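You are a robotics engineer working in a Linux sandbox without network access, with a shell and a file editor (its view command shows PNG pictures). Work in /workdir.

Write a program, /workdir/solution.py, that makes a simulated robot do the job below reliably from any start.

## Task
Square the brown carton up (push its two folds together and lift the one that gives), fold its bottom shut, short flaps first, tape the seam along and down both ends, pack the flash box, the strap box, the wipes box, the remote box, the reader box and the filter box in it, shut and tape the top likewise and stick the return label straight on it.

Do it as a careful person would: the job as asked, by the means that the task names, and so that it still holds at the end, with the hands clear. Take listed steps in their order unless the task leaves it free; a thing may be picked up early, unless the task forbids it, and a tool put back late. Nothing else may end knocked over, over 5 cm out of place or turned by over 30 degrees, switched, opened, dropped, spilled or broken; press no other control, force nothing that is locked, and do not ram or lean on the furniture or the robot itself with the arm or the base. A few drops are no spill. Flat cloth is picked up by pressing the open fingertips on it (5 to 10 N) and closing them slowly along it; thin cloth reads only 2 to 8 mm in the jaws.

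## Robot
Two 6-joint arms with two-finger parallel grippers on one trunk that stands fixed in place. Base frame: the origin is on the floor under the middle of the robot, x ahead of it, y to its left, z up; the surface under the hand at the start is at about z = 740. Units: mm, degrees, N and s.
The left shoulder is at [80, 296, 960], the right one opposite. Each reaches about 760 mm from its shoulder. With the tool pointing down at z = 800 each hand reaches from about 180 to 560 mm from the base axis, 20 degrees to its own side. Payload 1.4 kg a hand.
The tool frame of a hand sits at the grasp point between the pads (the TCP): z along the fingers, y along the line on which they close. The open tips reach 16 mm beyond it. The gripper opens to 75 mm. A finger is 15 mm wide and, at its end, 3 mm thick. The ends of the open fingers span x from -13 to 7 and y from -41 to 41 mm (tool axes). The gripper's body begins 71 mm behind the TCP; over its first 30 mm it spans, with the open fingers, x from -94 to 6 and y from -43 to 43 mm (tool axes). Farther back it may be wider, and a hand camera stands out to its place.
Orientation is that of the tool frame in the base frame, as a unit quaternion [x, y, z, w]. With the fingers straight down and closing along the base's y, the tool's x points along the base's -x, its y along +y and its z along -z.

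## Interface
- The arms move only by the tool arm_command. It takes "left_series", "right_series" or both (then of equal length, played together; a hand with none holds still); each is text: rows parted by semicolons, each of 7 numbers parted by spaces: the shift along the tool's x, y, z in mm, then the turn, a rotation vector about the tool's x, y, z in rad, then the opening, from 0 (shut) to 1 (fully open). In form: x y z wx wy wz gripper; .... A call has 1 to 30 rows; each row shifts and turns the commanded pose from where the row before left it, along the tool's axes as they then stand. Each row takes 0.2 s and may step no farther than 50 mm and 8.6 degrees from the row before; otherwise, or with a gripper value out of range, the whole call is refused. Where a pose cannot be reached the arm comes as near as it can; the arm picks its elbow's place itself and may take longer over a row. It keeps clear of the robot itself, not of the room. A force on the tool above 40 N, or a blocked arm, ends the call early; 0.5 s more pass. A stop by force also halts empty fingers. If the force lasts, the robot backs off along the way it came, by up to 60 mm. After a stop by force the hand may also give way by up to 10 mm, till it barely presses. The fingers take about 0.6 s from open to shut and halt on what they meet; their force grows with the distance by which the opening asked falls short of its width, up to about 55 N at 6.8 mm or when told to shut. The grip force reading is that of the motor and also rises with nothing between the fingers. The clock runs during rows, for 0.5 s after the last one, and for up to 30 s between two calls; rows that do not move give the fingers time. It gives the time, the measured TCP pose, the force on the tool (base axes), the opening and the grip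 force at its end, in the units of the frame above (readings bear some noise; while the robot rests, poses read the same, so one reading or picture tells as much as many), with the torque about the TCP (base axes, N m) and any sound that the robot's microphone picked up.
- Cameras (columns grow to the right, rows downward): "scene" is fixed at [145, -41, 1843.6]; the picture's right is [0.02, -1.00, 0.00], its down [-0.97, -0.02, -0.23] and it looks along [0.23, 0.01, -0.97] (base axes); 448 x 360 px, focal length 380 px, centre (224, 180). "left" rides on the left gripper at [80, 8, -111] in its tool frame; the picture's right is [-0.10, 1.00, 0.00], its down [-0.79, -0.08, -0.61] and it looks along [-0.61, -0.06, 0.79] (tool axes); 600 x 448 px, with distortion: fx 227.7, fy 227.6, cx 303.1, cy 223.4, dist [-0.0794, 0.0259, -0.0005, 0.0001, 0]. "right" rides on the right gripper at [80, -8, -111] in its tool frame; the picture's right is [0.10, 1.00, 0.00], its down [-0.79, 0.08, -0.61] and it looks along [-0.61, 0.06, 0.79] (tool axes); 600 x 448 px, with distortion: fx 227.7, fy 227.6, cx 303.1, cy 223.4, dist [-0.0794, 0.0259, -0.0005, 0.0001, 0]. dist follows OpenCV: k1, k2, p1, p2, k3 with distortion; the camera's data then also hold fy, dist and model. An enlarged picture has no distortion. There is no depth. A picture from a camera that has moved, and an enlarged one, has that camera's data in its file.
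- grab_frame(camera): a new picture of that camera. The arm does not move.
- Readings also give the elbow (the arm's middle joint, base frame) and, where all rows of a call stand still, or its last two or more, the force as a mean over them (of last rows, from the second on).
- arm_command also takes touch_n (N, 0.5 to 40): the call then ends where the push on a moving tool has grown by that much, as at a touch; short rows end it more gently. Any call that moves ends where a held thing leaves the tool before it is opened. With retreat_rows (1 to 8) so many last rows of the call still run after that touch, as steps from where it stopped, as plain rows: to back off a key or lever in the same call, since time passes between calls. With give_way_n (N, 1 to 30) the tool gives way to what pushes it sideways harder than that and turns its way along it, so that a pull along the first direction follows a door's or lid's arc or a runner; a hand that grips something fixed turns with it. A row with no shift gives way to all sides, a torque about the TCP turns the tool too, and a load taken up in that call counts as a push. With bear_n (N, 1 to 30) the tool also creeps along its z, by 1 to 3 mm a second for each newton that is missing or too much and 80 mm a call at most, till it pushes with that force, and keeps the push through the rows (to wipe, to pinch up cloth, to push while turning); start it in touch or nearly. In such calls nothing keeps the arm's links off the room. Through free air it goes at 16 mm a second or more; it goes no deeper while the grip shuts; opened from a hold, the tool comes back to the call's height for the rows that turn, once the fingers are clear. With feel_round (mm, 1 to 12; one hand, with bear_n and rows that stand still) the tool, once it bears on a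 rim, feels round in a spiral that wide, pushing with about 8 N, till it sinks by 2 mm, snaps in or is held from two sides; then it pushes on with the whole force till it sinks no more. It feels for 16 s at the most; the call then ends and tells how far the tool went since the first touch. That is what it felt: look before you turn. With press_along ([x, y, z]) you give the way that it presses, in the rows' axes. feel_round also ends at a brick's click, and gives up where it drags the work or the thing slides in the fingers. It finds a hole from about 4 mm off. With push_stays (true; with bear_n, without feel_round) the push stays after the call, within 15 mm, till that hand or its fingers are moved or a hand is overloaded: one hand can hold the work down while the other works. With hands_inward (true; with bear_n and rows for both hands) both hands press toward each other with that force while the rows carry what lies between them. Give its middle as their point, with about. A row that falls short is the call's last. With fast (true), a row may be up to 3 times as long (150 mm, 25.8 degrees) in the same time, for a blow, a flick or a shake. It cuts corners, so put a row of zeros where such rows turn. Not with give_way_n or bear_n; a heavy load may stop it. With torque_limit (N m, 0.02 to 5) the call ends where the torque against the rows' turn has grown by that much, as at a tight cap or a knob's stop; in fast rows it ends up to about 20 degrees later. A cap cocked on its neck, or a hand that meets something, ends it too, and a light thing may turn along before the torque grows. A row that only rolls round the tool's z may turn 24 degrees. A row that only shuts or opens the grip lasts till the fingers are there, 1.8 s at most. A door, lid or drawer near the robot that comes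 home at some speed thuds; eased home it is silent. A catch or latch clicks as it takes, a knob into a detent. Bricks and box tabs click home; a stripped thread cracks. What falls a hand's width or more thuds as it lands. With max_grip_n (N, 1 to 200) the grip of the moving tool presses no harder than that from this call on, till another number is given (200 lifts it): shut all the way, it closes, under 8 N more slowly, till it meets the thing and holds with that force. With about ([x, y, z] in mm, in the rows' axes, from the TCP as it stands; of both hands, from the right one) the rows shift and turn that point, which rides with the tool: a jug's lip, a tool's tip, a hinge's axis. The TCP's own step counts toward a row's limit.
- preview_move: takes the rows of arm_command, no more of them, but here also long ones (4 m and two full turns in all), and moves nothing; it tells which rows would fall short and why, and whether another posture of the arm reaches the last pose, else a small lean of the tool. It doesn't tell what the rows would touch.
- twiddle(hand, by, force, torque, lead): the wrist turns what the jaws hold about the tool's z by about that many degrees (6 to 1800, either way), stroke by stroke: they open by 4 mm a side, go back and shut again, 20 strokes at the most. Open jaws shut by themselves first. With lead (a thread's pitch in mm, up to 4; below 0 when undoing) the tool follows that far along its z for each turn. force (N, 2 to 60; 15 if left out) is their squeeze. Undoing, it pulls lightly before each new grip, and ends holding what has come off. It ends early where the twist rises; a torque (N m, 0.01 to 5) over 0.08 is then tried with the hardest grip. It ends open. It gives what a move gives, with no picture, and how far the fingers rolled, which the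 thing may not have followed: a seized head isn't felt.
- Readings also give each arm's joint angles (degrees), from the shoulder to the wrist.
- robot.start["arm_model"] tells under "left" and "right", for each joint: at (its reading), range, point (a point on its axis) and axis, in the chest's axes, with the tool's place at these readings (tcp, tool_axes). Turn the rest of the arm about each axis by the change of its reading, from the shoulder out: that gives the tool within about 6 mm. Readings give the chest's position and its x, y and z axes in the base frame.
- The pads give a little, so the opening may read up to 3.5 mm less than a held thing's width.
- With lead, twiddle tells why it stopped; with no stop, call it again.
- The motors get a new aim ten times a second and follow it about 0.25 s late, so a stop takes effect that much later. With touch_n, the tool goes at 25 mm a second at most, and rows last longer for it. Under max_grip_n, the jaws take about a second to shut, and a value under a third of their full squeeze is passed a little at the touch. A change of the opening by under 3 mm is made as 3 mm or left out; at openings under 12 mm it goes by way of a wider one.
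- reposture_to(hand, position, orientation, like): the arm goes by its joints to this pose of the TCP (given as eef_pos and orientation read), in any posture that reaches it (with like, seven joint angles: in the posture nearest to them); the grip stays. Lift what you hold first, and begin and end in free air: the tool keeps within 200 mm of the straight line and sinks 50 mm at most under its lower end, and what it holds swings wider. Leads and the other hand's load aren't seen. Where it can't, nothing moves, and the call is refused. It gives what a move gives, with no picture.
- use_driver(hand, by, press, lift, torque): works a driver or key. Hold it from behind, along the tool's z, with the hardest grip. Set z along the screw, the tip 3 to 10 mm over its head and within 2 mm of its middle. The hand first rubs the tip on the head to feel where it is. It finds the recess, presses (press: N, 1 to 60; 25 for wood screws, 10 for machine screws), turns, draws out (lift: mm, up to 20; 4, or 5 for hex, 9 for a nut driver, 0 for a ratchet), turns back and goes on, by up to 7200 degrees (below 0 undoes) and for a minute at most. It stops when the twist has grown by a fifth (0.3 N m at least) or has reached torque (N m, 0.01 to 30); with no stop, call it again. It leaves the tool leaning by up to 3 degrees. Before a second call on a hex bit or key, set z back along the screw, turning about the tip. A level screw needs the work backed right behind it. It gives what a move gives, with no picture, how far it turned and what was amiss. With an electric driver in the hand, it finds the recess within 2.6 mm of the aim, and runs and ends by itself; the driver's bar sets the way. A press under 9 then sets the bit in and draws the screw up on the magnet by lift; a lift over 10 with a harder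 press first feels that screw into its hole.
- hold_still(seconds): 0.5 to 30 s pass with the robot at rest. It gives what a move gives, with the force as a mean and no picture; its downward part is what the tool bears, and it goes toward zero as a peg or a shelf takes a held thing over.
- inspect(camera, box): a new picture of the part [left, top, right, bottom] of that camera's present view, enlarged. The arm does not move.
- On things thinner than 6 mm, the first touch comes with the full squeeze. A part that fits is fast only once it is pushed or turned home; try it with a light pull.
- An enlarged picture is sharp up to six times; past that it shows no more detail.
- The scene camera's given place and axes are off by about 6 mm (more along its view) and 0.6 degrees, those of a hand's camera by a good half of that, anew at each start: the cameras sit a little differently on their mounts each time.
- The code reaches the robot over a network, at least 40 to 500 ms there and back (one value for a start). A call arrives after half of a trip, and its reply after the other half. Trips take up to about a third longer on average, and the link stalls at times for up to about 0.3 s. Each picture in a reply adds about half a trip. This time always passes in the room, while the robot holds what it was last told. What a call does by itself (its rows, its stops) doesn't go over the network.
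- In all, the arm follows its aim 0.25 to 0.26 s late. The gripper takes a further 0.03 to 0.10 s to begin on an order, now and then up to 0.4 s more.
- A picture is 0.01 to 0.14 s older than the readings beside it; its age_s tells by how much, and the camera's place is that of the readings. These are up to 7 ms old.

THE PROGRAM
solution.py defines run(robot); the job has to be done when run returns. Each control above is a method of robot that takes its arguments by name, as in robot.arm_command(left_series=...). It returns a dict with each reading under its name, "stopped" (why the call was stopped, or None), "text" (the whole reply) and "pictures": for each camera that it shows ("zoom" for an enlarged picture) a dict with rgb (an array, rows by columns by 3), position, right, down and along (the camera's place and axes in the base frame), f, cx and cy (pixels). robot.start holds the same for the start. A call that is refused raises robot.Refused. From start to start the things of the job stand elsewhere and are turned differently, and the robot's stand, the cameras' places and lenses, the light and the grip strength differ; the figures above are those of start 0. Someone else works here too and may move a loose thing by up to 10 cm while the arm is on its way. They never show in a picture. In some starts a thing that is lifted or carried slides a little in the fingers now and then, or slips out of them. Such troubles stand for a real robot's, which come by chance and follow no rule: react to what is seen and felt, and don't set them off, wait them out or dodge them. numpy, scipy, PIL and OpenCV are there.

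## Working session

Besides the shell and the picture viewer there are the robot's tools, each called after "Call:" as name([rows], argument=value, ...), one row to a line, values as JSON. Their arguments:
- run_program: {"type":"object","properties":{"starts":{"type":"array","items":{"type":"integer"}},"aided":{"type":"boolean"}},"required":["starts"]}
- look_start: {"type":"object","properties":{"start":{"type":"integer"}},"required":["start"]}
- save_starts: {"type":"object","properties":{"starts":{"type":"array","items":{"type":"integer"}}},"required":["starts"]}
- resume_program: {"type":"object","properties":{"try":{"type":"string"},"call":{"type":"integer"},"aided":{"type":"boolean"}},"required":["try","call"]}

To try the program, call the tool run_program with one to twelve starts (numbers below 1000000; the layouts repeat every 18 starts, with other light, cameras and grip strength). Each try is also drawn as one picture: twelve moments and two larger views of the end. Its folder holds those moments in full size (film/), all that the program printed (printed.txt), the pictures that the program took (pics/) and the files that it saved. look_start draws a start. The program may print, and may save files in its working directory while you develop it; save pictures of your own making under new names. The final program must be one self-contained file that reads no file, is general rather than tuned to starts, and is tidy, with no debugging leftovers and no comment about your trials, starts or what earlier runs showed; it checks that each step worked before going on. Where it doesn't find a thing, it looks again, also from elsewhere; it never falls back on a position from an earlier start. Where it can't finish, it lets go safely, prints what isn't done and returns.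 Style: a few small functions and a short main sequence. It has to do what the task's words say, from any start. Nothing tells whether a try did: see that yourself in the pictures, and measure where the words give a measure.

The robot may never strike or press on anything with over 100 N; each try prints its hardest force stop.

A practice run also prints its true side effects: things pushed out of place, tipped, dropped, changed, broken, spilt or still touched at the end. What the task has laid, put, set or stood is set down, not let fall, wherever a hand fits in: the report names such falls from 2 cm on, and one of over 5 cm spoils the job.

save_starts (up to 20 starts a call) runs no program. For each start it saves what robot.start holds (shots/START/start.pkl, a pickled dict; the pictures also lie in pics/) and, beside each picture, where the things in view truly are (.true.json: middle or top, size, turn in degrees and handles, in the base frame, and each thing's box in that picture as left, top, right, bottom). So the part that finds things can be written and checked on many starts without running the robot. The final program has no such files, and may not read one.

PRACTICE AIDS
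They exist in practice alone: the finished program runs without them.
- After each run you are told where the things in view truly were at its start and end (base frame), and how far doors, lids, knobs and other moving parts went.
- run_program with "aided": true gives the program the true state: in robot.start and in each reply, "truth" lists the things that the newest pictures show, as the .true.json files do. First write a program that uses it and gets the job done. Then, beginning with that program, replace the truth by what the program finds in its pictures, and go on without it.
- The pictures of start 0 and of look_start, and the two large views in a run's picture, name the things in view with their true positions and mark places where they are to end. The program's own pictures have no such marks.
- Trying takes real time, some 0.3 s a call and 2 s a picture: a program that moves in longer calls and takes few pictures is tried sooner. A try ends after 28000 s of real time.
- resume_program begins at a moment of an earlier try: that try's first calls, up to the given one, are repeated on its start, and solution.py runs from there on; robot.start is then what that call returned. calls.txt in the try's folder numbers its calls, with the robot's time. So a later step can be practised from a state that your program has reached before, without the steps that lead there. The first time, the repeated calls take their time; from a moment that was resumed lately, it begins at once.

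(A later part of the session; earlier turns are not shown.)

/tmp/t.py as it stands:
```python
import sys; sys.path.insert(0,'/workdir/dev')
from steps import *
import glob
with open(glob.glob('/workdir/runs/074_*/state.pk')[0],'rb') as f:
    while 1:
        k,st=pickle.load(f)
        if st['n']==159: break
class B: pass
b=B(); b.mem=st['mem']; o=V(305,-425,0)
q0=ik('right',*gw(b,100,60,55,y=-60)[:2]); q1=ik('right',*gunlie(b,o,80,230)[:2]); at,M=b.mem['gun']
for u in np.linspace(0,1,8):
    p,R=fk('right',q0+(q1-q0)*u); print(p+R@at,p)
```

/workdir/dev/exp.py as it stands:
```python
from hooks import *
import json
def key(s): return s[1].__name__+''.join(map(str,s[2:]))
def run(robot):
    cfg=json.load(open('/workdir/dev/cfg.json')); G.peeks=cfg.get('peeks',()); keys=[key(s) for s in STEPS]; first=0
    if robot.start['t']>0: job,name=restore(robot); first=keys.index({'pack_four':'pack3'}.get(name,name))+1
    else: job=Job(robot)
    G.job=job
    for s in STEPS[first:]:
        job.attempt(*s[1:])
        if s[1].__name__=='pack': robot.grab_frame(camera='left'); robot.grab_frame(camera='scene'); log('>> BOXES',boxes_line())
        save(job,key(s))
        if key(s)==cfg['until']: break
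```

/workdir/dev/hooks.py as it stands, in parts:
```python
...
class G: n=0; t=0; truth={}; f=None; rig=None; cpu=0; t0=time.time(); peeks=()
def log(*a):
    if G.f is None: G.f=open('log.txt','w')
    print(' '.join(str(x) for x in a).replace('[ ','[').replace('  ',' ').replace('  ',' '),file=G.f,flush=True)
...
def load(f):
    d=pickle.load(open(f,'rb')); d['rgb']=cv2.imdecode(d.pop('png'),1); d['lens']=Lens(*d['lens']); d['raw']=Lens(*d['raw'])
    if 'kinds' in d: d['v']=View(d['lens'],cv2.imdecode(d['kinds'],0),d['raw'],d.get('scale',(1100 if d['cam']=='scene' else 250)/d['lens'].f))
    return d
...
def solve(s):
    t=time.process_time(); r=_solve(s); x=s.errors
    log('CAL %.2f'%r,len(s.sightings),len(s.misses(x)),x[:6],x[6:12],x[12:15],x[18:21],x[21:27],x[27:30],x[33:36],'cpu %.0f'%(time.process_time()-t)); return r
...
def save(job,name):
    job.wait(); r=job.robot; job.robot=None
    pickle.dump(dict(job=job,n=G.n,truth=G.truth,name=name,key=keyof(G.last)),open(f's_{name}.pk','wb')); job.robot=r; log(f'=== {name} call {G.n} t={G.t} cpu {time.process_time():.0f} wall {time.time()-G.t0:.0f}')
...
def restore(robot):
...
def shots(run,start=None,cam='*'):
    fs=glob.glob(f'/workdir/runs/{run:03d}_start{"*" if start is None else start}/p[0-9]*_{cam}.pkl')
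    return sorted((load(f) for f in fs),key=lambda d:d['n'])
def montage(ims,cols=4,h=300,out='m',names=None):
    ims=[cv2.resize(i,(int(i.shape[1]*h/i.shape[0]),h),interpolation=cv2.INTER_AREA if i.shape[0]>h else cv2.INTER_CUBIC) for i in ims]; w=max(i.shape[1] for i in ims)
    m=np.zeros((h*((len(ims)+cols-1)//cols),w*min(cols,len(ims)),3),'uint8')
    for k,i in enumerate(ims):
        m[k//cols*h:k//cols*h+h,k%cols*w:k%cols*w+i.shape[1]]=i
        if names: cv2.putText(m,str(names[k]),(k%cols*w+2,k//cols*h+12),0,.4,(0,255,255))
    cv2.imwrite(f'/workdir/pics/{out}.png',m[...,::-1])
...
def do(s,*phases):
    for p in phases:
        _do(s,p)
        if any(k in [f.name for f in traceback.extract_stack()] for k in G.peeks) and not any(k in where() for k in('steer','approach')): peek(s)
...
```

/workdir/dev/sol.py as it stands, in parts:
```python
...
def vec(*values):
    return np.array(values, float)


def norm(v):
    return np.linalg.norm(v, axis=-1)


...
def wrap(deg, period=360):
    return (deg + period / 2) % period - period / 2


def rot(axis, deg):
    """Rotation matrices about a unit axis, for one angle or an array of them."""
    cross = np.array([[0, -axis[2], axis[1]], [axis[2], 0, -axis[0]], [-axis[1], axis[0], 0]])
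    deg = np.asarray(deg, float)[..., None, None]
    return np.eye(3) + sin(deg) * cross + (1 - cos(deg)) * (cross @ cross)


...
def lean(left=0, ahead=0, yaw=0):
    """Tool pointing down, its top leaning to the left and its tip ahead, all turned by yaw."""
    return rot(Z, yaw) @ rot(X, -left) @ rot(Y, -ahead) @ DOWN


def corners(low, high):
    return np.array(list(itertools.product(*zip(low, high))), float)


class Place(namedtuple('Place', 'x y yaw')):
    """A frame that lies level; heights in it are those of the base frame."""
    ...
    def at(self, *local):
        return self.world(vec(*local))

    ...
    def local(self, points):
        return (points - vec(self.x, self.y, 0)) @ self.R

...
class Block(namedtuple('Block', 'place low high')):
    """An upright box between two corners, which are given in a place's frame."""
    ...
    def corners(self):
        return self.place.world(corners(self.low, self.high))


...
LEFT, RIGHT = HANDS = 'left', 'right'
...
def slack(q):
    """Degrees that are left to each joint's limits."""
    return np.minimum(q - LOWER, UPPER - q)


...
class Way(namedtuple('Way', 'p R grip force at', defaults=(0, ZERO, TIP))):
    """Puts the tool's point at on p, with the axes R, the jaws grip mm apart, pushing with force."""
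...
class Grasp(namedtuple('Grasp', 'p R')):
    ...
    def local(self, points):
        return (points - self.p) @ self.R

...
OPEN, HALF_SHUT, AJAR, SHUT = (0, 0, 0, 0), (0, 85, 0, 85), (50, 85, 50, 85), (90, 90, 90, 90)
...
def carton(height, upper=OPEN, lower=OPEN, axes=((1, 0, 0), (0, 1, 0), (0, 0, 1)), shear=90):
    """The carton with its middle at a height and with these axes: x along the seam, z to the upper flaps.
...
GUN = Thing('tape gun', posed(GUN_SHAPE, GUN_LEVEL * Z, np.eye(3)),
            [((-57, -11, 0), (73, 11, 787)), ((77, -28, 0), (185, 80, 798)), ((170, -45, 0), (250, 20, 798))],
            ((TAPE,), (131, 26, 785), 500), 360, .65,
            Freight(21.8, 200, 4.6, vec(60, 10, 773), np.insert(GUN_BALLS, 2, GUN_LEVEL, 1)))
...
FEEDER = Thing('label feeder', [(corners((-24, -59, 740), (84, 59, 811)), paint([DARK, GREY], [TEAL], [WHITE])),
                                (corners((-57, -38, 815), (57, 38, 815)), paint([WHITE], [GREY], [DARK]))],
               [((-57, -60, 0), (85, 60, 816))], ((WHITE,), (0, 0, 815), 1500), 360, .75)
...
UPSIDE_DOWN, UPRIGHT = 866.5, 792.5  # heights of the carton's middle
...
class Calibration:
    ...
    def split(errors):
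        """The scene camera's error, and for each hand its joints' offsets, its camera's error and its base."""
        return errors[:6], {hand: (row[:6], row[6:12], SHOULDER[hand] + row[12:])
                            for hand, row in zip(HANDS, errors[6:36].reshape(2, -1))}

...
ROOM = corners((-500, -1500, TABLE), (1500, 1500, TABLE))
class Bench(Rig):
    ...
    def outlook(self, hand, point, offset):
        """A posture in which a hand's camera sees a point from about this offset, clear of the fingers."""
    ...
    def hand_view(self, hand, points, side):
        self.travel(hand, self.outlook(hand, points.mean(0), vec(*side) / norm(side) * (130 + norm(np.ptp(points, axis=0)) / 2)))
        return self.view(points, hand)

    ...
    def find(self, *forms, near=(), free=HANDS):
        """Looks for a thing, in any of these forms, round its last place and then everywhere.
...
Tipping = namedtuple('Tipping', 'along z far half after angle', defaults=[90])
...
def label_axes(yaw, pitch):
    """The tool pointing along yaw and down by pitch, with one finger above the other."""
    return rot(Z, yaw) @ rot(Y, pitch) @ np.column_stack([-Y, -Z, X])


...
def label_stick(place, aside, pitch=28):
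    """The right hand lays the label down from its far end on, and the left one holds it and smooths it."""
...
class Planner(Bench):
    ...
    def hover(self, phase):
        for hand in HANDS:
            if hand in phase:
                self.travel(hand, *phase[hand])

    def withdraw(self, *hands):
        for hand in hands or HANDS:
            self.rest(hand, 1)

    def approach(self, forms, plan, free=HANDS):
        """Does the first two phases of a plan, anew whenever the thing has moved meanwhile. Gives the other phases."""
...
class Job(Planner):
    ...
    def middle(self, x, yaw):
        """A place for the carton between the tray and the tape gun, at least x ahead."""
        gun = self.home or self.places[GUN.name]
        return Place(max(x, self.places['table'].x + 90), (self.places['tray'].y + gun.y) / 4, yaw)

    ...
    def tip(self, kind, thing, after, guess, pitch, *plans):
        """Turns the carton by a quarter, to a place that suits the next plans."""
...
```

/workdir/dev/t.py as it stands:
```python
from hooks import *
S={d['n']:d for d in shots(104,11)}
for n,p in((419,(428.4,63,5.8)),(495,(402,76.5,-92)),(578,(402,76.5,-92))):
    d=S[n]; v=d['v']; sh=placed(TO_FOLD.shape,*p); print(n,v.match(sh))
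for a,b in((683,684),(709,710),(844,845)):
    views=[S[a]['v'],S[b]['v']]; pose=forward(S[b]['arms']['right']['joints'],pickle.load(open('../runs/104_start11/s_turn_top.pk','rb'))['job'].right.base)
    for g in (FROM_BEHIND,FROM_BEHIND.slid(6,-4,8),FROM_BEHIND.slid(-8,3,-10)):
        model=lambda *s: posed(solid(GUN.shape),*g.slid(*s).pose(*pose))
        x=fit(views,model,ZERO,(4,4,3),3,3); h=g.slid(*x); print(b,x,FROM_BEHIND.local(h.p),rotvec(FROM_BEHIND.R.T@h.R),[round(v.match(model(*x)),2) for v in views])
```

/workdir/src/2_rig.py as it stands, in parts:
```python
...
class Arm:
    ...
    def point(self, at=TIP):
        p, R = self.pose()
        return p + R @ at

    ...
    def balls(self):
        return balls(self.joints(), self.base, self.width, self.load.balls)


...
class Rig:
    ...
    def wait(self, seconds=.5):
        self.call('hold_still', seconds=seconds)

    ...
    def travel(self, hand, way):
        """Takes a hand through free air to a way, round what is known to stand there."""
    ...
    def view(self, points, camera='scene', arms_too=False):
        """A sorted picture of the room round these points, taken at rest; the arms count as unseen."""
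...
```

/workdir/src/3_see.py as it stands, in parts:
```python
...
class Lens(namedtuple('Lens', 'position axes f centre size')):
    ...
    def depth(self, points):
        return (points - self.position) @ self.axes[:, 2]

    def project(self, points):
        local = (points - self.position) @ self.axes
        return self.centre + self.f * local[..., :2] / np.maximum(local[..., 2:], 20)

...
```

```bash
cd /workdir/dev; echo "View.__new__.__defaults__=(1,)" >> hooks.py; python3 t.py
```

```text
419 0.9159540120988755
495 0.8568821703594771
578 0.8399347331283319
684 [-2.5  0.   0. ] [-2.5  0.  -0. ] [0. 0. 0.] [np.float64(0.51), np.float64(0.98)]
684 [-10.5   8.   -4.5] [-3.3  0.   5.4] [0.  3.5 0. ] [np.float64(0.39), np.float64(0.98)]
684 [ 5.  -4.  10.1] [-2.4  0.  -0.1] [0.  0.1 0. ] [np.float64(0.51), np.float64(0.98)]
710 [-3.   0.  -0.8] [-3.  0. -0.] [ 0.  -0.8  0. ] [np.float64(0.89), np.float64(0.84)]
710 [-10.5   8.   -4.5] [-3.3  0.   5.4] [0.  3.5 0. ] [np.float64(0.89), np.float64(0.86)]
710 [ 4.  -2.  10.1] [-3.7 -0.   1.7] [0.  0.1 0. ] [np.float64(0.89), np.float64(0.84)]
845 [-17.   -1.5   2.2] [-17.    0.   -1.5] [0.  2.3 0. ] [np.float64(0.75), np.float64(0.88)]
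845 [-21.  -7.  -9.] [-15.8  -0.   -8. ] [-0. -1.  0.] [np.float64(0.76), np.float64(0.87)]
845 [-12.   -7.    7.9] [-18.6  -0.   -6. ] [ 0.  -2.1  0. ] [np.float64(0.74), np.float64(0.87)]
```

```bash
cd /workdir; head -2 runs/104_start11/calls.txt | cut -c1-150; grep -n "1083\.[0-9]" runs/104_start11/calls.txt | cut -c1-150; echo '{"until":"label","peeks":["label"]}' > dev/cfg.json
```

```text
1 5.4 s arm_command
2 11.5 s arm_command
633:633 1083.2 s hold_still
634:634 1083.2 s inspect
```

Call:
resume_program(try="104_start11", call=633, aided=true)

```text
start 11: the program ran to its end; ended at 1585 s after 251 calls; force stops 0; side effects: rt label on the floor; picture: runs/106_start11/film.png
truly, at the start (base frame, mm): brown carton middle [514.0, 215.0, 742.0], turned -68.0 degrees; flash box middle [635.0, 508.0, 764.0], turned -91.0 degrees; brown carton inside top [473.0, 198.0, 818.0], turned -68.0 degrees; strap box middle [634.0, 418.0, 760.0], turned -91.0 degrees; wipes box middle [430.0, 511.0, 758.0], turned -91.0 degrees; remote box middle [421.0, 422.0, 757.0], turned -91.0 degrees; reader box middle [524.0, 420.0, 755.0], turned -91.0 degrees; filter box middle [530.0, 510.0, 754.0], turned -91.0 degrees; return label middle [624.0, -329.0, 815.0], turned -89.0 degrees; brown carton back bottom flap middle [489.0, 42.0, 751.0], turned to 0.0 degrees (shut 90.0, open 0.0); brown carton front bottom flap middle [432.0, 181.0, 742.0], turned to 0.0 degrees (shut 90.0, open 0.0); brown carton right bottom flap middle [506.0, 11.0, 744.0], turned to -0.0 degrees (shut 90.0, open 0.0); brown carton left bottom flap middle [422.0, 215.0, 748.0], turned to 0.0 degrees (shut 90.0, open 0.0); red tape gun middle [514.0, -129.0, 769.0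], turned 7.0 degrees; brown carton back wall middle [571.0, 76.0, 751.0], turned to 178.0 degrees (shut 90.0, open 0.0); brown carton left wall middle [501.0, 247.0, 748.0], turned to 2.0 degrees (shut 90.0, open 0.0)
truly, at the end (base frame, mm): brown carton middle [470.0, 151.0, 792.0], turned -18.0 degrees; reader box middle [497.0, 105.0, 758.0], turned -110.0 degrees; filter box middle [482.0, 28.0, 757.0], turned -110.0 degrees; return label middle [154.0, -412.0, 1.0], turned -61.0 degrees
truly, parts that move: brown carton back bottom flap turns from 90 (shut) to 0 (open) degrees: 0 at the start, 0 to 90.1 on the way, 90 at the end; brown carton front bottom flap turns from 90 (shut) to 0 (open) degrees: 0 at the start, 0 to 90.2 on the way, 90 at the end; brown carton right bottom flap turns from 90 (shut) to 0 (open) degrees: -0 at the start, -0 to 89.8 on the way, 89.7 at the end; brown carton left bottom flap turns from 90 (shut) to 0 (open) degrees: 0 at the start, 0 to 89.8 on the way, 89.7 at the end; brown carton back wall turns from 90 (shut) to 0 (open) degrees: 178 at the start, 88.9 to 178 on the way, 89 at the end; brown carton left wall turns from 90 (shut) to 0 (open) degrees: 2 at the start, 2 to 91.1 on the way, 91 at the end; brown carton front top flap turns from 90 (shut) to 0 (open) degrees: -0.9 at the start, -0.9 to 90.3 on the way, 90.2 at the end; brown carton right top flap turns from 90 (shut) to 0 (open) degrees: 1.3 at the start, 1.3 to 151.8 on the way, 91.6 at the end
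```

```bash
cd /workdir; V='travel|^>>|^#.*approach' W=190 tools/ll 11 . 120
```

```text
RESTORED /workdir/runs/104_start11/s_turn_top.pk miss 0.4
@634 tape_top/seal/find carton [437.8 78 -18.8] in[446 79 748] -19.0
@635 seal/approach/find carton [437.8 78 -18.3] in[446 79 748] -19.0
@643 seal/approach/find carton [435.8 78 -19] lbf=90 ltf=61 lw=91 rtf=92 in[446 79 748] -19.0
#650 t=1103.0 tape_top/seal l p[390.1 123 830.3] e[-7.6 2.3 4.3] F[-2 1.5 19.8] w0.0 
#651 t=1105.4 tape_top/seal r p[396.3 9 908.7] e[-0.1 -0.5 -0.3] F[-0.8 -1.6 0.2] w0.0 
#652 t=1110.9 tape_top/seal l p[389.2 120.4 830.6] e[-8.5 -0.4 4.6] F[-0.5 4 18.3] w0.0 
#652 t=1110.9 tape_top/seal r p[426.6 64.4 842.8] e[-18.2 6.4 -1.7] F[-2.6 1.8 16.3] w0.0 
#653 t=1117.5 tape_top/seal l p[458.4 188.9 940] e[1.5 3.6 1.6] F[0.2 -1.1 0.3] w0.0 
#654 t=1119.1 tape_top/seal l p[449.7 158.7 905.5] e[2.8 2.6 -3.5] F[1.1 0.1 -0.8] w0.0 
#655 t=1123.8 tape_top/seal l p[419.5 103.9 849.2] e[11.3 4.8 4.7] F[0.4 0.7 6.5] w0.0 
#655 t=1123.8 tape_top/seal r p[427.3 65.4 845.6] e[-17.5 7.5 1.1] F[-2.3 0.2 14.5] w0.0 
#656 t=1126.6 tape_top/seal l p[402.2 82.8 848.1] e[8.7 5.1 3.1] F[0.8 2.3 14.4] w0.0 
#657 t=1129.6 tape_top/seal r p[420.6 16.7 933.3] e[2.8 0.2 -1.2] F[0.7 0.2 0.3] w0.0 
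@657 tape_top/seal carton [435.8 78 -19] 
?659 take/approach/find tape gun rejected [388.3 -393.1 69.8] ['0.29/0.84']
?660 approach/find/seek tape gun rejected [393.7 -393.3 72] ['0.28/0.84']
@663 take/approach/find tape gun [388.3 -394.6 69.8] off[-6.7 -6.6 0.8]
@667 take/approach/find tape gun [389.3 -392.6 69.8] off[-5.7 -4.6 0.8]
#673 t=1150.7 tape_top/seal/take r p[406.6 -343.5 749.3] e[-0.8 -0.1 -0.8] F[0.1 0.6 0.6] w21.8 
#674 t=1153.0 tape_top/seal/take r p[404 -354.1 837.8] e[0.6 0.2 -2.3] F[0.1 0.2 -4.6] w21.8 
@677 tape_top/seal/find carton [433.3 79 -19] btf=90 ftf=89 lbf=90 ltf=90 lw=91 in[446 78 748] -18.0
GRASP@682 tape gun [-1.5 0 0] [-0 -0.8 -0] true-was [2.5 2 -1.7] true-now [2.2 3.1 -0.4] tilt 91 age 0
#683 t=1167.5 tape_top/seal r p[572.3 30.1 904.3] e[-2.8 -0 4.3] F[-0.3 0.7 -3.6] w21.8 
#684 t=1169.6 tape_top/seal r p[563.2 31.4 807] e[-2.5 -1.9 3] F[-0.6 -1 -4] w21.8 
#685 t=1176.3 tape_top/seal l p[401.2 81.7 848.3] e[10.2 2.9 3.3] F[2.4 0.4 13.1] w0.0 {'heard': 'rip, rip, rip'} 
#685 t=1176.3 tape_top/seal r p[535.5 45.2 860] e[-1.5 1.9 -2.2] F[0.2 0.2 -3.5] w21.8 
#686 t=1183.1 tape_top/seal l p[401.3 81.8 848.1] e[10.4 3 3.1] F[3.3 0.9 12.9] w0.0 {'heard': 'rip, rip, rip'} 
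#686 t=1183.1 tape_top/seal r p[481.6 57.4 851.8] e[2.1 -5.7 -4.7] F[0.2 -0.8 2.2] w21.8 
#687 t=1185.7 tape_top/seal l p[401.6 81.8 848.1] e[10.6 3 3.1] F[2.4 1.9 14.1] w0.0 {'heard': 'rip'} 
#687 t=1185.7 tape_top/seal r p[464.8 63.7 851.5] e[3.1 -5.5 -5] F[1 0.2 4.1] w21.8 
#688 t=1189.7 tape_top/seal l p[429 135.1 847.8] e[-1.7 2.3 2.8] F[-1.4 0.7 15] w0.0 
#689 t=1196.4 tape_top/seal l p[428.5 134.2 847.5] e[-2.2 1.5 2.5] F[-0.4 0.7 13.4] w0.0 {'heard': 'rip, rip, rip, rip, rip'} 
#689 t=1196.4 tape_top/seal r p[379.8 92 852.1] e[0.5 -5.6 -4.4] F[0.9 -0.6 3.1] w21.8 
#690 t=1203.1 tape_top/seal l p[428.5 134.1 847.8] e[-2.3 1.3 2.8] F[-1.9 0.6 13.4] w0.0 {'heard': 'rip, rip'} 
#690 t=1203.1 tape_top/seal r p[312.4 126 845.2] e[-1.8 6 1.7] F[0.3 -0.5 -3.9] w21.8 
#691 t=1207.1 tape_top/seal l p[425 134.2 845.7] e[-5.7 1.5 0.7] F[3.6 -0.4 23.1] w0.0 {'heard': 'rip, rip'} 
#691 t=1207.1 tape_top/seal r p[328.9 109.9 805.7] e[10.5 -8.7 10.7] F[-6.6 1.2 -1.8] w21.8 
#692 t=1209.7 tape_top/seal r p[331.1 112.7 801.4] e[12.6 -5.9 6.4] F[-8.4 2.9 -4.3] w21.8 {'heard': 'snap'} 
#693 t=1211.1 tape_top/seal l p[428.5 134.1 847.7] e[-2.2 1.3 2.7] F[-2 1.5 14.5] w0.0 
#693 t=1211.1 tape_top/seal r p[297 127.5 798.1] e[-3.9 2.9 -1.9] F[0 1.1 -4.2] w21.8 
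#694 t=1213.9 tape_top/seal l p[448.7 188.7 917] e[-1.5 -0.8 2] F[-1.6 -1.2 0] w0.0 
#694 t=1213.9 tape_top/seal r p[288.2 133.5 891.1] e[-3.3 5.7 -3.9] F[0.3 -0.1 -4.6] w21.8 
GRASP@700 tape gun [1 -0 0] [0 0 0] true-was [5.7 2.9 -0.8] true-now [6 3.8 -0.5] tilt 3 age 0
#701 t=1230.0 seal/lay_gun/lay r p[408.1 -347.6 753.6] e[1.1 -2.9 1.4] F[-0.4 -0.5 -2.6] w21.8 
#702 t=1230.8 seal/lay_gun/lay r p[410 -346.4 751.7] e[3 -1.7 2.5] F[-0.2 -1 0.6] w21.8 
#703 t=1232.7 seal/lay_gun/lay r p[409.3 -347.4 751.7] e[2.4 -2.7 2.5] F[0.3 -0.1 0.5] w59.8 
#704 t=1234.8 seal/lay_gun/lay r p[401.7 -355 827.1] e[-1.5 -0.1 -2.1] F[-0.1 0.6 0] w59.8 
@704 seal/lay_gun/lay tape gun [389.3 -392.6 69.8] off[-7.7 -1.6 0.8]
@707 seal/expect/find carton [437.3 76.5 -18] bbf=90 btf=90 rtf=92 in[446 78 748] -18.0
=== tape_top call 708 t=1240.9 cpu 7 wall 579
@709 take/approach/find tape gun [391.3 -397.1 70] off[-5.7 -6.1 1]
@713 take/approach/find tape gun [389.3 -396.6 69] off[-7.7 -5.6 0]
#719 t=1256.7 return_gun/take_gun_from_front/take r p[407.6 -350.2 752.3] e[0.4 -0.2 1.7] F[-0.8 -0.2 1.2] w21.8 
#720 t=1259.1 return_gun/take_gun_from_front/take r p[402.7 -358.8 837.8] e[-1.7 -1.5 -2.8] F[0.2 -0.2 -5.2] w21.8 
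GRASP@724 tape gun [3 -0 2.5] [0 0 0] true-was [8.9 3.2 -0] true-now [6.4 2.8 -3] tilt 1 age 0
#725 t=1266.8 return_gun/lay r p[460.5 -155.4 755] e[-5.1 0.2 2] F[0.7 0.2 -2.8] w21.8 
#726 t=1267.6 return_gun/lay r p[462.8 -156.9 752.9] e[-2.8 -1.3 2.9] F[-1.2 -0.8 -0.2] w21.8 
#727 t=1268.5 return_gun/lay r p[464 -156.3 752.9] e[-1.6 -0.7 2.9] F[-0.1 -0.3 -0.4] w59.8 
#728 t=1270.7 return_gun/lay r p[456.2 -157.5 823.7] e[-1.6 -0.9 -6.3] F[0.7 0.2 -1] w59.8 
@728 return_gun/lay tape gun [418.1 -162.1 7.8] off[-4.9 -4.1 0.8]
@731 return_gun/find tape gun [417.1 -161.6 7.8] off[-5.9 -3.6 0.8]
=== return_gun call 732 t=1276.7 cpu 8 wall 614
@733 label/approach/find label feeder [618.1 -333.3 1.2] off[-5.9 -4.3 0.2]
@737 label/approach/find label feeder [618.1 -333.3 1.2] off[-5.9 -4.3 0.2]
#743 t=1291.5 label r p[578.9 -332.4 823.8] e[2.4 -0.2 11] F[-1.3 1.3 1.2] w0.3 
#745 t=1296.4 label r p[564.5 -332 947.6] e[-2 0.4 -5.2] F[0.3 0.5 -1.5] w0.3 
@748 label/find carton [437.3 76.5 -19] btf=90 rtf=92 front[470 151 792] -18.0
?757 label/approach/find label feeder rejected [618.1 -334.3 1.5] ['0.97/0.53']
?758 approach/find/seek label feeder rejected [618.1 -333.3 0.8] ['0.95/0.52']
?762 approach/find/seek label feeder rejected [618.1 -333.3 0.8] ['0.95/0.52']
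?765 approach/find/seek label feeder rejected [618.1 -332.3 1.5] ['0.95/0.51', '0.96/0.37']
?768 approach/find/seek label feeder rejected [618.1 -333.3 0.8] ['0.95/0.52', '0.96/0.41']
?772 approach/find/seek label feeder rejected [618.1 -332.3 0.2] ['0.94/0.52', '0.95/0.42']
FAIL find:968 < approach:1404 < label:1620 the label feeder is not to be seen
?801 label/approach/find label feeder rejected [618.1 -334.3 1.5] ['0.97/0.53']
?802 approach/find/seek label feeder rejected [618.1 -333.3 0.8] ['0.95/0.52']
?806 approach/find/seek label feeder rejected [618.1 -333.3 0.8] ['0.95/0.52']
?809 approach/find/seek label feeder rejected [618.1 -332.3 1.5] ['0.95/0.51', '0.96/0.36']
?812 approach/find/seek label feeder rejected [617.6 -333.3 2.2] ['0.94/0.52', '0.96/0.47']
?815 approach/find/seek label feeder rejected [619.1 -332.3 2] ['0.95/0.50', '0.96/0.46']
?822 approach/find/seek label feeder rejected [255 115.4 142] ['0.49/0.55']
?836 approach/find/seek label feeder rejected [781.9 -67.2 -6] ['0.00/0.00']
FAIL find:968 < approach:1404 < label:1620 the label feeder is not to be seen
?843 label/approach/find label feeder rejected [618.1 -334.3 1.5] ['0.97/0.53']
?844 approach/find/seek label feeder rejected [618.1 -333.3 0.8] ['0.95/0.52']
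?848 approach/find/seek label feeder rejected [618.1 -333.3 0.8] ['0.95/0.52']
?852 approach/find/seek label feeder rejected [618.1 -333.8 -0.8] ['0.95/0.51', '0.95/0.35']
?856 approach/find/seek label feeder rejected [617.6 -334.3 0.8] ['0.95/0.52', '0.96/0.53']
?859 approach/find/seek label feeder rejected [618.6 -333.8 1.5] ['0.95/0.52', '0.94/0.49']
FAIL find:968 < approach:1404 < label:1620 the label feeder is not to be seen
EXC find:968 < approach:1404 < label:1620 < attempt:1678 sol.Failed: the label feeder is not to be seen
```

```bash
cd /workdir; Q=1 V='xxx' W=220 tools/ll 11 '=== return_gun' 32; cd dev; cat > t.py <<'E'
from hooks import *
S={d['n']:d for d in shots(106,11)}
print([(n,S[n]['cam'][0]) for n in S if 730<n<760])
ns=[n for n in S if 730<n<759][:8]
montage([S[n]['rgb'] for n in ns],4,330,names=ns)
E
python3 t.py
```

```text
=== return_gun call 732 t=1276.7 cpu 8 wall 614
@733 label/approach/find label feeder [618.1 -333.3 1.2] off[-5.9 -4.3 0.2]
#734 t=1281.8 approach/hover/travel r p[540.4 -333.5 893.9] e[-1.2 -0.5 1.1] F[0.3 0.1 1.2] w34.1 q[2 18 142 -49 1 -87] 
@737 label/approach/find label feeder [618.1 -333.3 1.2] off[-5.9 -4.3 0.2]
#738 t=1284.1 label/approach r p[540.3 -333.5 894.3] e[-1.2 -0.5 1.4] F[0.3 -0.1 0.4] w34.1 q[2 18 142 -49 1 -87] 
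#739 t=1289.0 label/approach r p[575.7 -331.8 814.4] e[-0.8 0.5 1.6] F[-0.3 -0.2 0.2] w34.1 q[2 42 133 -63 1 -87] 
#743 t=1291.5 label r p[578.9 -332.4 823.8] e[2.4 -0.2 11] F[-1.3 1.3 1.2] w0.3 q[2 41 133 -65 2 -88] 
>> btf=90 rbf=90 rtf=92 in[446 78 748] -18.0
#745 t=1296.4 label r p[564.5 -332 947.6] e[-2 0.4 -5.2] F[0.3 0.5 -1.5] w0.3 q[2 12 132 -32 1 -88] 
>> btf=90 rbf=90 rtf=92 in[446 78 748] -18.0
@748 label/find carton [437.3 76.5 -19] btf=90 rtf=92 front[470 151 792] -18.0
#749 t=1301.5 label/hover/travel l p[494.6 149.7 940.1] e[-5.2 -0.5 4.6] F[3.2 -0.4 0.8] w0.0 q[-6 54 38 84 36 6] 
#750 t=1305.6 label/hover/travel r p[427.7 36.7 956.4] e[-0 0 -0] F[-0.9 -3.5 -0.5] w0.3 q[62 49 56 59 58 -13] {'right hand out of reach, approached as far as the arm can': 'row 17 (row 17: the arm would meet the other a
FAIL call:330 < travel:425 < hover:1396 < label:1623 it found no way there; nothing moved
>> btf=90 ftf=90 ltf=90 lw=91 rtf=92 front[470 151 792] -18.0
#753 t=1309.4 withdraw/rest/travel l p[142.1 492.4 968.6] e[-0.4 -1.2 -6.9] F[1.1 0.4 -1.3] w0.0 q[60 -8 111 77 -1 0] 
#754 t=1314.4 withdraw/rest/travel r p[177.2 -495.9 973.1] e[1.1 -2.9 0.2] F[-1.1 0.4 -0.4] w0.3 q[-60 -8 109 69 1 2] 
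?757 label/approach/find label feeder rejected [618.1 -334.3 1.5] ['0.97/0.53']
?758 approach/find/seek label feeder rejected [618.1 -333.3 0.8] ['0.95/0.52']
#759 t=1319.1 seek/rest/travel l p[-23.3 515.5 976.7] e[1.6 -0.2 1.2] F[0.3 0.4 0.2] w0.0 q[104 -9 110 77 -1 0] 
#760 t=1321.5 seek/rest/travel r p[8.1 -517 973.4] e[-0.6 -2 0.6] F[0.5 -0.1 0.1] w0.3 q[-104 -8 109 70 1 2] 
?762 approach/find/seek label feeder rejected [618.1 -333.3 0.8] ['0.95/0.52']
#763 t=1327.5 seek/hand_view/travel r p[581.6 -387.2 998.5] e[0.4 -0.7 3.8] F[-4.1 1.3 -2] w75.0 q[-15 43 40 78 -5 109] 
?765 approach/find/seek label feeder rejected [618.1 -332.3 1.5] ['0.95/0.51', '0.96/0.37']
#766 t=1336.0 seek/hand_view/travel r p[532.3 -187.3 974.4] e[-0.6 0.4 -2.5] F[0.5 0.4 -0.6] w75.0 q[30 34 68 57 33 -55] 
?768 approach/find/seek label feeder rejected [618.1 -333.3 0.8] ['0.95/0.52', '0.96/0.41']
#769 t=1344.5 seek/hand_view/travel r p[513.2 -348.9 937.4] e[-0.2 1.9 1.7] F[-2.7 2 -0.3] w75.0 q[-20 40 63 67 -28 35] 
#770 t=1348.0 seek/hand_view/travel r p[516 -460.6 998.5] e[-0.8 1.3 -2.7] F[-0.2 0.6 0.2] w75.0 q[-40 44 61 71 -53 72] 
?772 approach/find/seek label feeder rejected [618.1 -332.3 0.2] ['0.94/0.52', '0.95/0.42']
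#774 t=1354.2 sweep/hand_view/travel l p[337 555.6 994.4] e[-4.2 1.4 1.1] F[-1.7 -1.5 0.1] w74.9 q[49 6 98 63 7 -105] 
#777 t=1358.4 sweep/hand_view/travel l p[444.7 445.8 1034.1] e[0.8 1.9 3.2] F[-1.9 -1.4 -0.7] w74.9 q[28 25 62 81 7 -66] 
#780 t=1367.0 sweep/hand_view/travel l p[401.4 230.3 1012.4] e[0.3 -0.3 -0.6] F[2.4 -1 0.8] w74.9 q[-16 21 70 83 -5 22] 
[(731, 's'), (733, 's'), (736, 's'), (737, 'r'), (741, 's'), (742, 'r'), (748, 's'), (757, 's'), (758, 's')]
```

View /workdir/pics/m.png

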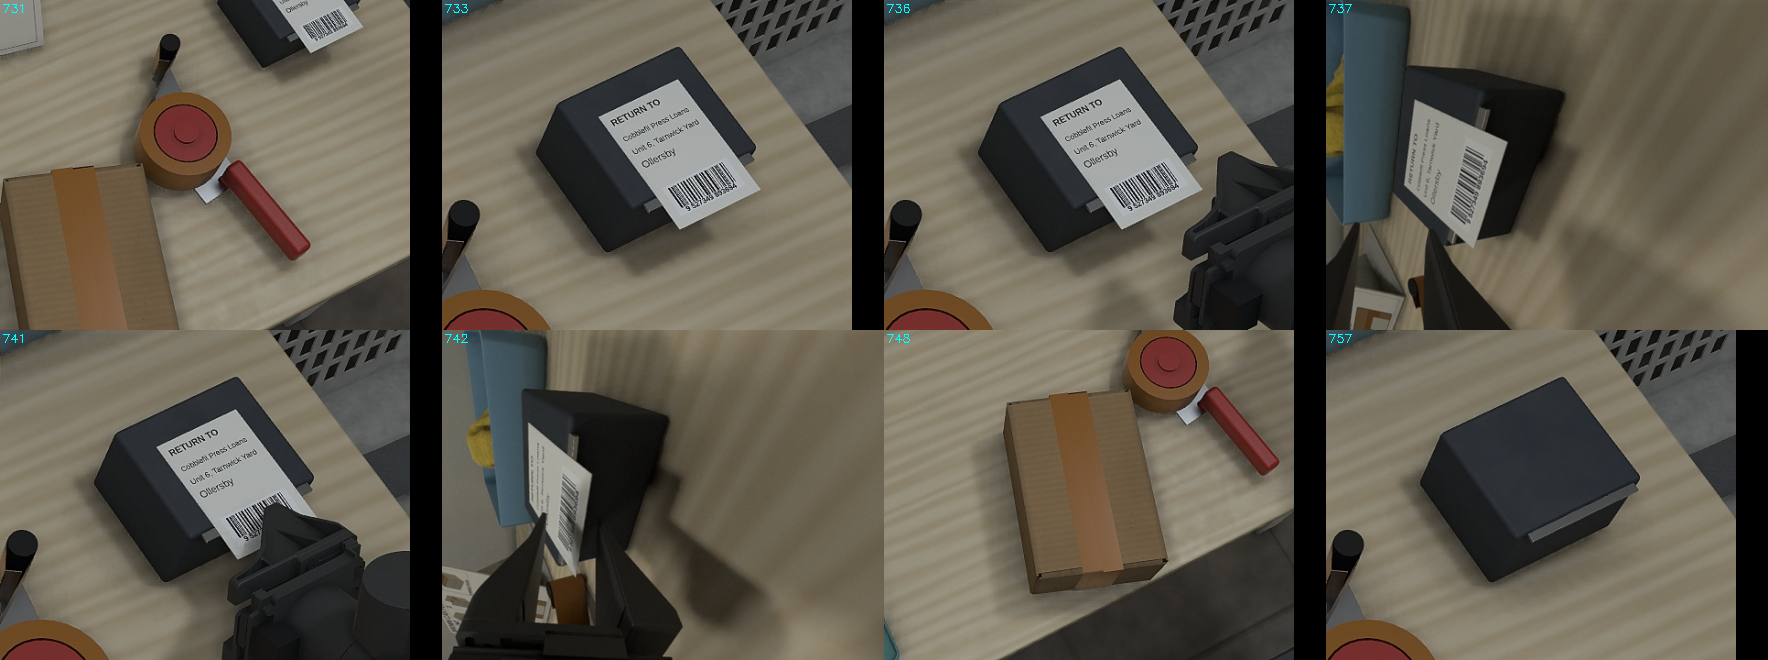

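```bash
cd /workdir/dev; cat > t.py <<'E'
from hooks import *
import glob
best=[]
for f in glob.glob('/workdir/runs/09[3-9]*/p0*_*t.pkl')+glob.glob('/workdir/runs/106*/p0*_*t.pkl'):
    d=load(f); L=d['lens']
    t=d['truth'].get('loan tray')
    if not t: continue
    st=int(f.split('start')[1].split('/')[0]); P={0:(635,-70),1:(634,55),9:(840,12),11:(795,176)}.get(st)
    if not P: continue
    c=vec(P[0]+30,P[1],820); px=L.project(c)
    if L.depth(c)>50 and (abs(px-L.size/2)<L.size*.3).all(): best.append((norm(c-L.position)/L.f,f))
best.sort(); print(best[:4])
montage([load(f)['rgb'] for _,f in best[:2]],2,640)
E
python3 t.py; ls /workdir/pics | head -50; grep -il "leaflet\|goal" /workdir/shots/0/pics/* | head
```

```text
[(np.float64(1.260491940642875), '/workdir/runs/093_start1/p0146_right.pkl'), (np.float64(1.3499971222115947), '/workdir/runs/093_start1/p0149_right.pkl'), (np.float64(1.4204617600835134), '/workdir/runs/093_start0/p0083_right.pkl'), (np.float64(1.4892765544262587), '/workdir/runs/093_start1/p0066_right.pkl')]
all0.png
all1.png
m.png
m2.png
s0.png
```

View /workdir/pics/m.png

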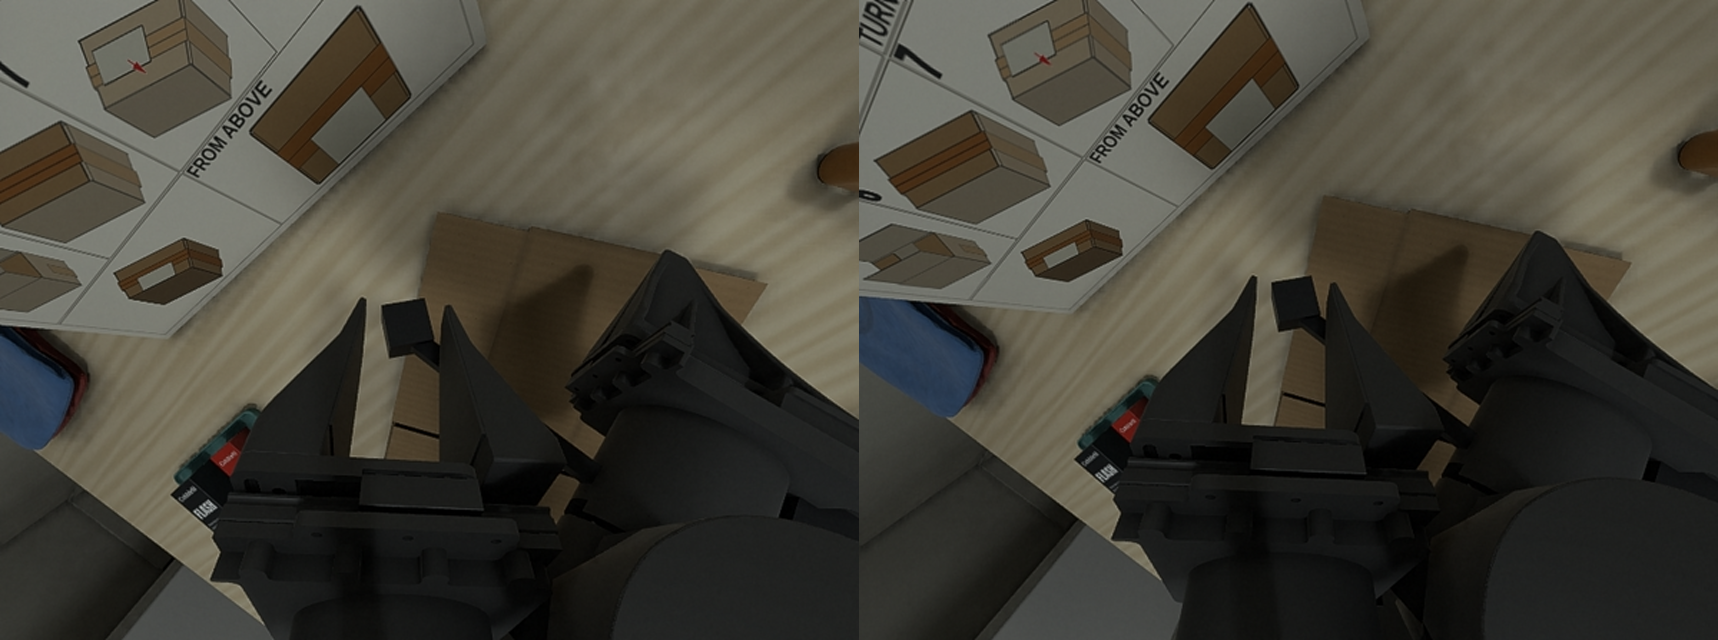

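```bash
cd /workdir/dev; grep -h "would meet" ../runs/106_start11/log.txt | cut -c150-500 | head -2; cat > t.py <<'E'
from hooks import *
job=pickle.load(open('../runs/106_start11/s_return_gun.pk','rb'))['job']; L,Rr=job.left,job.right
def gap(a,b):
    qa,=L.solve([a]); qb,=Rr.solve([b]); A=balls(qa,L.base,0); B=balls(qb,Rr.base,0); g=norm(A[0][:,None]-B[0])-A[1][:,None]-B[1]; i=np.unravel_index(g.argmin(),g.shape); return round(g.min()),tuple(map(int,i)),round(slack(qa).min()),round(slack(qb).min())
P=job.places['carton']; ph=label_stick(P,0); print(gap(ph[0]['left'][0],ph[0]['right'][0]),gap(ph[3]['left'][-1],ph[2]['right'][-1]))
print(gap(ph[0]['left'][0],Way(vec(427.7,36.7,956.4),ph[0]['right'][0].R)))
top=UPRIGHT+53
for P in (Place(437,77,-19),Place(400,20,-22),Place(480,0,-22),Place(430,40,20)):
  print(P)
  for flip in(0,180):
    for aside in (0,20,40):
        R=label_axes(P.yaw,28)@rot(Y,-aside)@rot(Z,flip)
        out=[]
        for l,a,y in((35,15,0),(59,0,22),(55,0,0),(55,-15,0)):
            out.append(gap(Way(P.at(35,-30,top),lean(l,a,P.yaw+y)),Way(P.at(-44,-30,top+6),R)))
        print(flip,aside,R[:,2].round(2),out)
E
python3 t.py
```

```text
ed as far as the arm can': 'row 17 (row 17: the arm would meet the other arm; short by 8.0 mm and 1.0 degrees)'} 
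(13, (1, 5), 12, 24) (-6, (12, 10), 48, 26)
(39, (1, 5), 12, 27)
Place(x=437, y=77, yaw=-19)
0 0 [ 0.8 -0.3 -0.5] [(-5, (12, 10), 46, 26), (-14, (12, 10), 32, 26), (-33, (1, 5), -13, 26), (-32, (8, 22), -72, 26)]
0 20 [ 0.9  0.1 -0.4] [(14, (12, 22), 46, 34), (11, (12, 22), 32, 34), (26, (1, 5), -13, 34), (-16, (21, 18), -72, 34)]
0 40 [ 0.8  0.4 -0.4] [(36, (12, 22), 46, 40), (39, (12, 22), 32, 40), (59, (19, 19), -13, 40), (0, (20, 18), -72, 40)]
180 0 [ 0.8 -0.3 -0.5] [(45, (12, 7), 46, -56), (37, (12, 12), 32, -56), (0, (1, 12), -13, -56), (-26, (2, 12), -72, -56)]
180 20 [ 0.9  0.1 -0.4] [(66, (12, 12), 46, -20), (66, (12, 12), 32, -20), (36, (1, 12), -13, -20), (2, (22, 15), -72, -20)]
180 40 [ 0.8  0.4 -0.4] [(65, (19, 15), 46, -3), (65, (15, 15), 32, -3), (58, (19, 15), -13, -3), (5, (22, 15), -72, -3)]
Place(x=400, y=20, yaw=-22)
0 0 [ 0.8 -0.3 -0.5] [(-5, (12, 10), 52, 26), (-14, (12, 10), 35, 26), (18, (1, 4), 16, 26), (-12, (20, 16), -59, 26)]
0 20 [ 0.9  0.  -0.4] [(14, (12, 22), 52, 30), (11, (12, 22), 35, 30), (62, (1, 5), 16, 30), (-2, (20, 16), -59, 30)]
0 40 [ 0.9  0.3 -0.4] [(36, (12, 22), 52, 25), (39, (12, 22), 35, 25), (69, (19, 19), 16, 25), (6, (19, 16), -59, 25)]
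180 0 [ 0.8 -0.3 -0.5] [(45, (12, 7), 52, -56), (37, (12, 12), 35, -56), (68, (1, 12), 16, -56), (1, (1, 12), -59, -56)]
180 20 [ 0.9  0.  -0.4] [(66, (12, 12), 52, -28), (66, (12, 12), 35, -28), (69, (19, 15), 16, -28), (7, (20, 19), -59, -28)]
180 40 [ 0.9  0.3 -0.4] [(65, (19, 15), 52, -6), (65, (15, 15), 35, -6), (68, (19, 15), 16, -6), (10, (20, 19), -59, -6)]
Place(x=480, y=0, yaw=-22)
0 0 [ 0.8 -0.3 -0.5] [(-12, (1, 5), -11, 27), (-14, (12, 10), 31, 27), (-35, (8, 22), -67, 27), (28, (4, 5), -136, 27)]
0 20 [ 0.9  0.  -0.4] [(11, (12, 22), -11, 38), (11, (12, 22), 31, 38), (-12, (21, 18), -67, 38), (75, (4, 5), -136, 38)]
0 40 [ 0.9  0.3 -0.4] [(33, (12, 22), -11, 30), (39, (12, 22), 31, 30), (9, (20, 18), -67, 30), (117, (10, 9), -136, 30)]
180 0 [ 0.8 -0.3 -0.5] [(41, (12, 12), -11, -41), (37, (12, 12), 31, -41), (-5, (13, 12), -67, -41), (60, (5, 12), -136, -41)]
180 20 [ 0.9  0.  -0.4] [(59, (1, 12), -11, -11), (66, (12, 12), 31, -11), (22, (20, 20), -67, -11), (81, (5, 12), -136, -11)]
180 40 [ 0.9  0.3 -0.4] [(59, (19, 15), -11, 2), (65, (15, 15), 31, 2), (26, (22, 15), -67, 2), (111, (10, 12), -136, 2)]
Place(x=430, y=40, yaw=20)
0 0 [ 0.8  0.3 -0.5] [(-5, (12, 10), 65, 32), (-14, (12, 10), 43, 32), (37, (12, 22), 47, 32), (72, (19, 19), 35, 32)]
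0 20 [ 0.7  0.6 -0.4] [(14, (12, 22), 65, 20), (11, (12, 22), 43, 20), (62, (12, 22), 47, 20), (72, (19, 19), 35, 20)]
0 40 [ 0.4  0.8 -0.4] [(36, (12, 22), 65, 18), (39, (12, 22), 43, 18), (69, (19, 19), 47, 18), (71, (19, 19), 35, 18)]
180 0 [ 0.8  0.3 -0.5] [(45, (12, 7), 65, 15), (37, (12, 12), 43, 15), (70, (19, 15), 47, 15), (72, (19, 15), 35, 15)]
180 20 [ 0.7  0.6 -0.4] [(66, (12, 12), 65, 19), (66, (12, 12), 43, 19), (69, (19, 15), 47, 19), (72, (19, 15), 35, 19)]
180 40 [ 0.4  0.8 -0.4] [(65, (19, 15), 65, 26), (65, (15, 15), 43, 26), (68, (19, 15), 47, 26), (70, (19, 15), 35, 26)]
```

```bash
cd /workdir; cat > dev/exp.py <<'E'
from hooks import *
def lab(job,tag):
    job.wait(); p=job.right.point()
    job.view(p+corners((-120,)*3,(120,)*3)); job.view(ROOM,'right'); job.view(p+corners((-100,)*3,(100,)*3),'left')
    t=G.truth['return label']; P=job.places['carton']; log('>>',tag,'label',P.local(vec(*t['centre'])),'%.1f'%wrap(t['yaw']+90-P.yaw,180),t.get('tilt'),'age',G.n-t['n'],'tip',P.local(p),job.right.width)
def run(robot):
    job,name=restore(robot); G.job=job
    shut=carton(UPRIGHT,SHUT,SHUT)
    job.blocks['home']=[Block(job.home,*s) for s in GUN.solids]
    job.tip(Tipping(0,820,80,76.5,(0,0,0),0),shut,shut,job.middle(410,25),25,lambda place,pitch=28: label_stick(place,0,pitch))
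    save(job,'shift')
    job.do(*job.approach([FEEDER],label_pick)); 
    job.travel(LEFT,job.outlook(LEFT,vec(450,-100,920),vec(0,280,30)))
    place=job.places['carton']; ph=label_stick(place,0)
    job.travel(RIGHT,Way(vec(450,-120,960),ph[0]['right'][0].R)); lab(job,'air')
    job.withdraw(LEFT); job.hover(ph[0]); lab(job,'hover'); save(job,'hover')
    for k,p in enumerate(ph[1:-1]):
        if k==1:
            for w in p['right']: job.do(dict(p,right=[w])); lab(job,'lay')
        else: job.do(p); lab(job,k)
    job.withdraw(RIGHT); job.do(ph[-1]); job.withdraw(); job.find(shut); t=G.truth['return label']; log(job.places['carton'].local(vec(*t['centre'])),t)
    job.hand_view(RIGHT,place.at(0,-30,845)+corners((-60,-60,0),(60,60,0)),(-.3,-1,.5))
E
```

```text
(no output)
```

Call:
resume_program(try="106_start11", call=708, aided=true)

```text
start 11: the program ran to its end; ended at 1415 s after 105 calls; force stops 0; side effects: none; picture: runs/107_start11/film.png
truly, at the start (base frame, mm): brown carton middle [514.0, 215.0, 742.0], turned -68.0 degrees; flash box middle [635.0, 508.0, 764.0], turned -91.0 degrees; brown carton inside top [473.0, 198.0, 818.0], turned -68.0 degrees; strap box middle [634.0, 418.0, 760.0], turned -91.0 degrees; wipes box middle [430.0, 511.0, 758.0], turned -91.0 degrees; remote box middle [421.0, 422.0, 757.0], turned -91.0 degrees; reader box middle [524.0, 420.0, 755.0], turned -91.0 degrees; filter box middle [530.0, 510.0, 754.0], turned -91.0 degrees; return label middle [624.0, -329.0, 815.0], turned -89.0 degrees; brown carton back bottom flap middle [489.0, 42.0, 751.0], turned to 0.0 degrees (shut 90.0, open 0.0); brown carton front bottom flap middle [432.0, 181.0, 742.0], turned to 0.0 degrees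 (shut 90.0, open 0.0); brown carton right bottom flap middle [506.0, 11.0, 744.0], turned to -0.0 degrees (shut 90.0, open 0.0); brown carton left bottom flap middle [422.0, 215.0, 748.0], turned to 0.0 degrees (shut 90.0, open 0.0); red tape gun middle [514.0, -129.0, 769.0], turned 7.0 degrees; brown carton back wall middle [571.0, 76.0, 751.0], turned to 178.0 degrees (shut 90.0, open 0.0); brown carton left wall middle [501.0, 247.0, 748.0], turned to 2.0 degrees (shut 90.0, open 0.0)
truly, at the end (base frame, mm): brown carton middle [398.0, 128.0, 792.0], turned 14.0 degrees; return label middle [420.0, 23.0, 846.0], turned -76.0 degrees; brown carton back top flap middle [424.0, 15.0, 843.0], turned to 90.1 degrees (shut 90.0, open 0.0); brown carton left top flap middle [345.0, 34.0, 839.0], turned to 89.8 degrees (shut 90.0, open 0.0); brown carton front top flap middle [408.0, 91.0, 843.0], turned to 90.0 degrees (shut 90.0, open 0.0); brown carton back wall middle [434.0, -22.0, 792.0], turned to 89.0 degrees (shut 90.0, open 0.0); brown carton right top flap middle [487.0, 72.0, 838.0], turned to 91.2 degrees (shut 90.0, open 0.0); brown carton left wall middle [308.0, 25.0, 792.0], turned to 91.0 degrees (shut 90.0, open 0.0); brown carton right wall middle [524.0, 81.0, 792.0], turned to 91.0 degrees (shut 90.0, open 0.0); red tape gun middle [414.0, -297.0, 769.0], turned 69.0 degrees; label feeder middle [649.0, -328.0, 777.0], turned -89.0 degrees
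truly, parts that move: brown carton back bottom flap turns from 90 (shut) to 0 (open) degrees: 0 at the start, 0 to 90 on the way, 90 at the end; brown carton front bottom flap turns from 90 (shut) to 0 (open) degrees: 0 at the start, 0 to 90 on the way, 90 at the end; brown carton right bottom flap turns from 90 (shut) to 0 (open) degrees: -0 at the start, -0 to 89.7 on the way, 89.7 at the end; brown carton left bottom flap turns from 90 (shut) to 0 (open) degrees: 0 at the start, 0 to 0 on the way, 0 at the end; brown carton back wall turns from 90 (shut) to 0 (open) degrees: 178 at the start, 88.9 to 178 on the way, 89 at the end; brown carton left wall turns from 90 (shut) to 0 (open) degrees: 2 at the start, 2 to 91.1 on the way, 91 at the end; brown carton left top flap turns from 90 (shut) to 0 (open) degrees: 61.1 at the start, 61.1 to 109.1 on the way, 89.8 at the end; brown carton front top flap turns from 90 (shut) to 0 (open) degrees: 1.5 at the start, 1.5 to 90.3 on the way, 90 at the end
```

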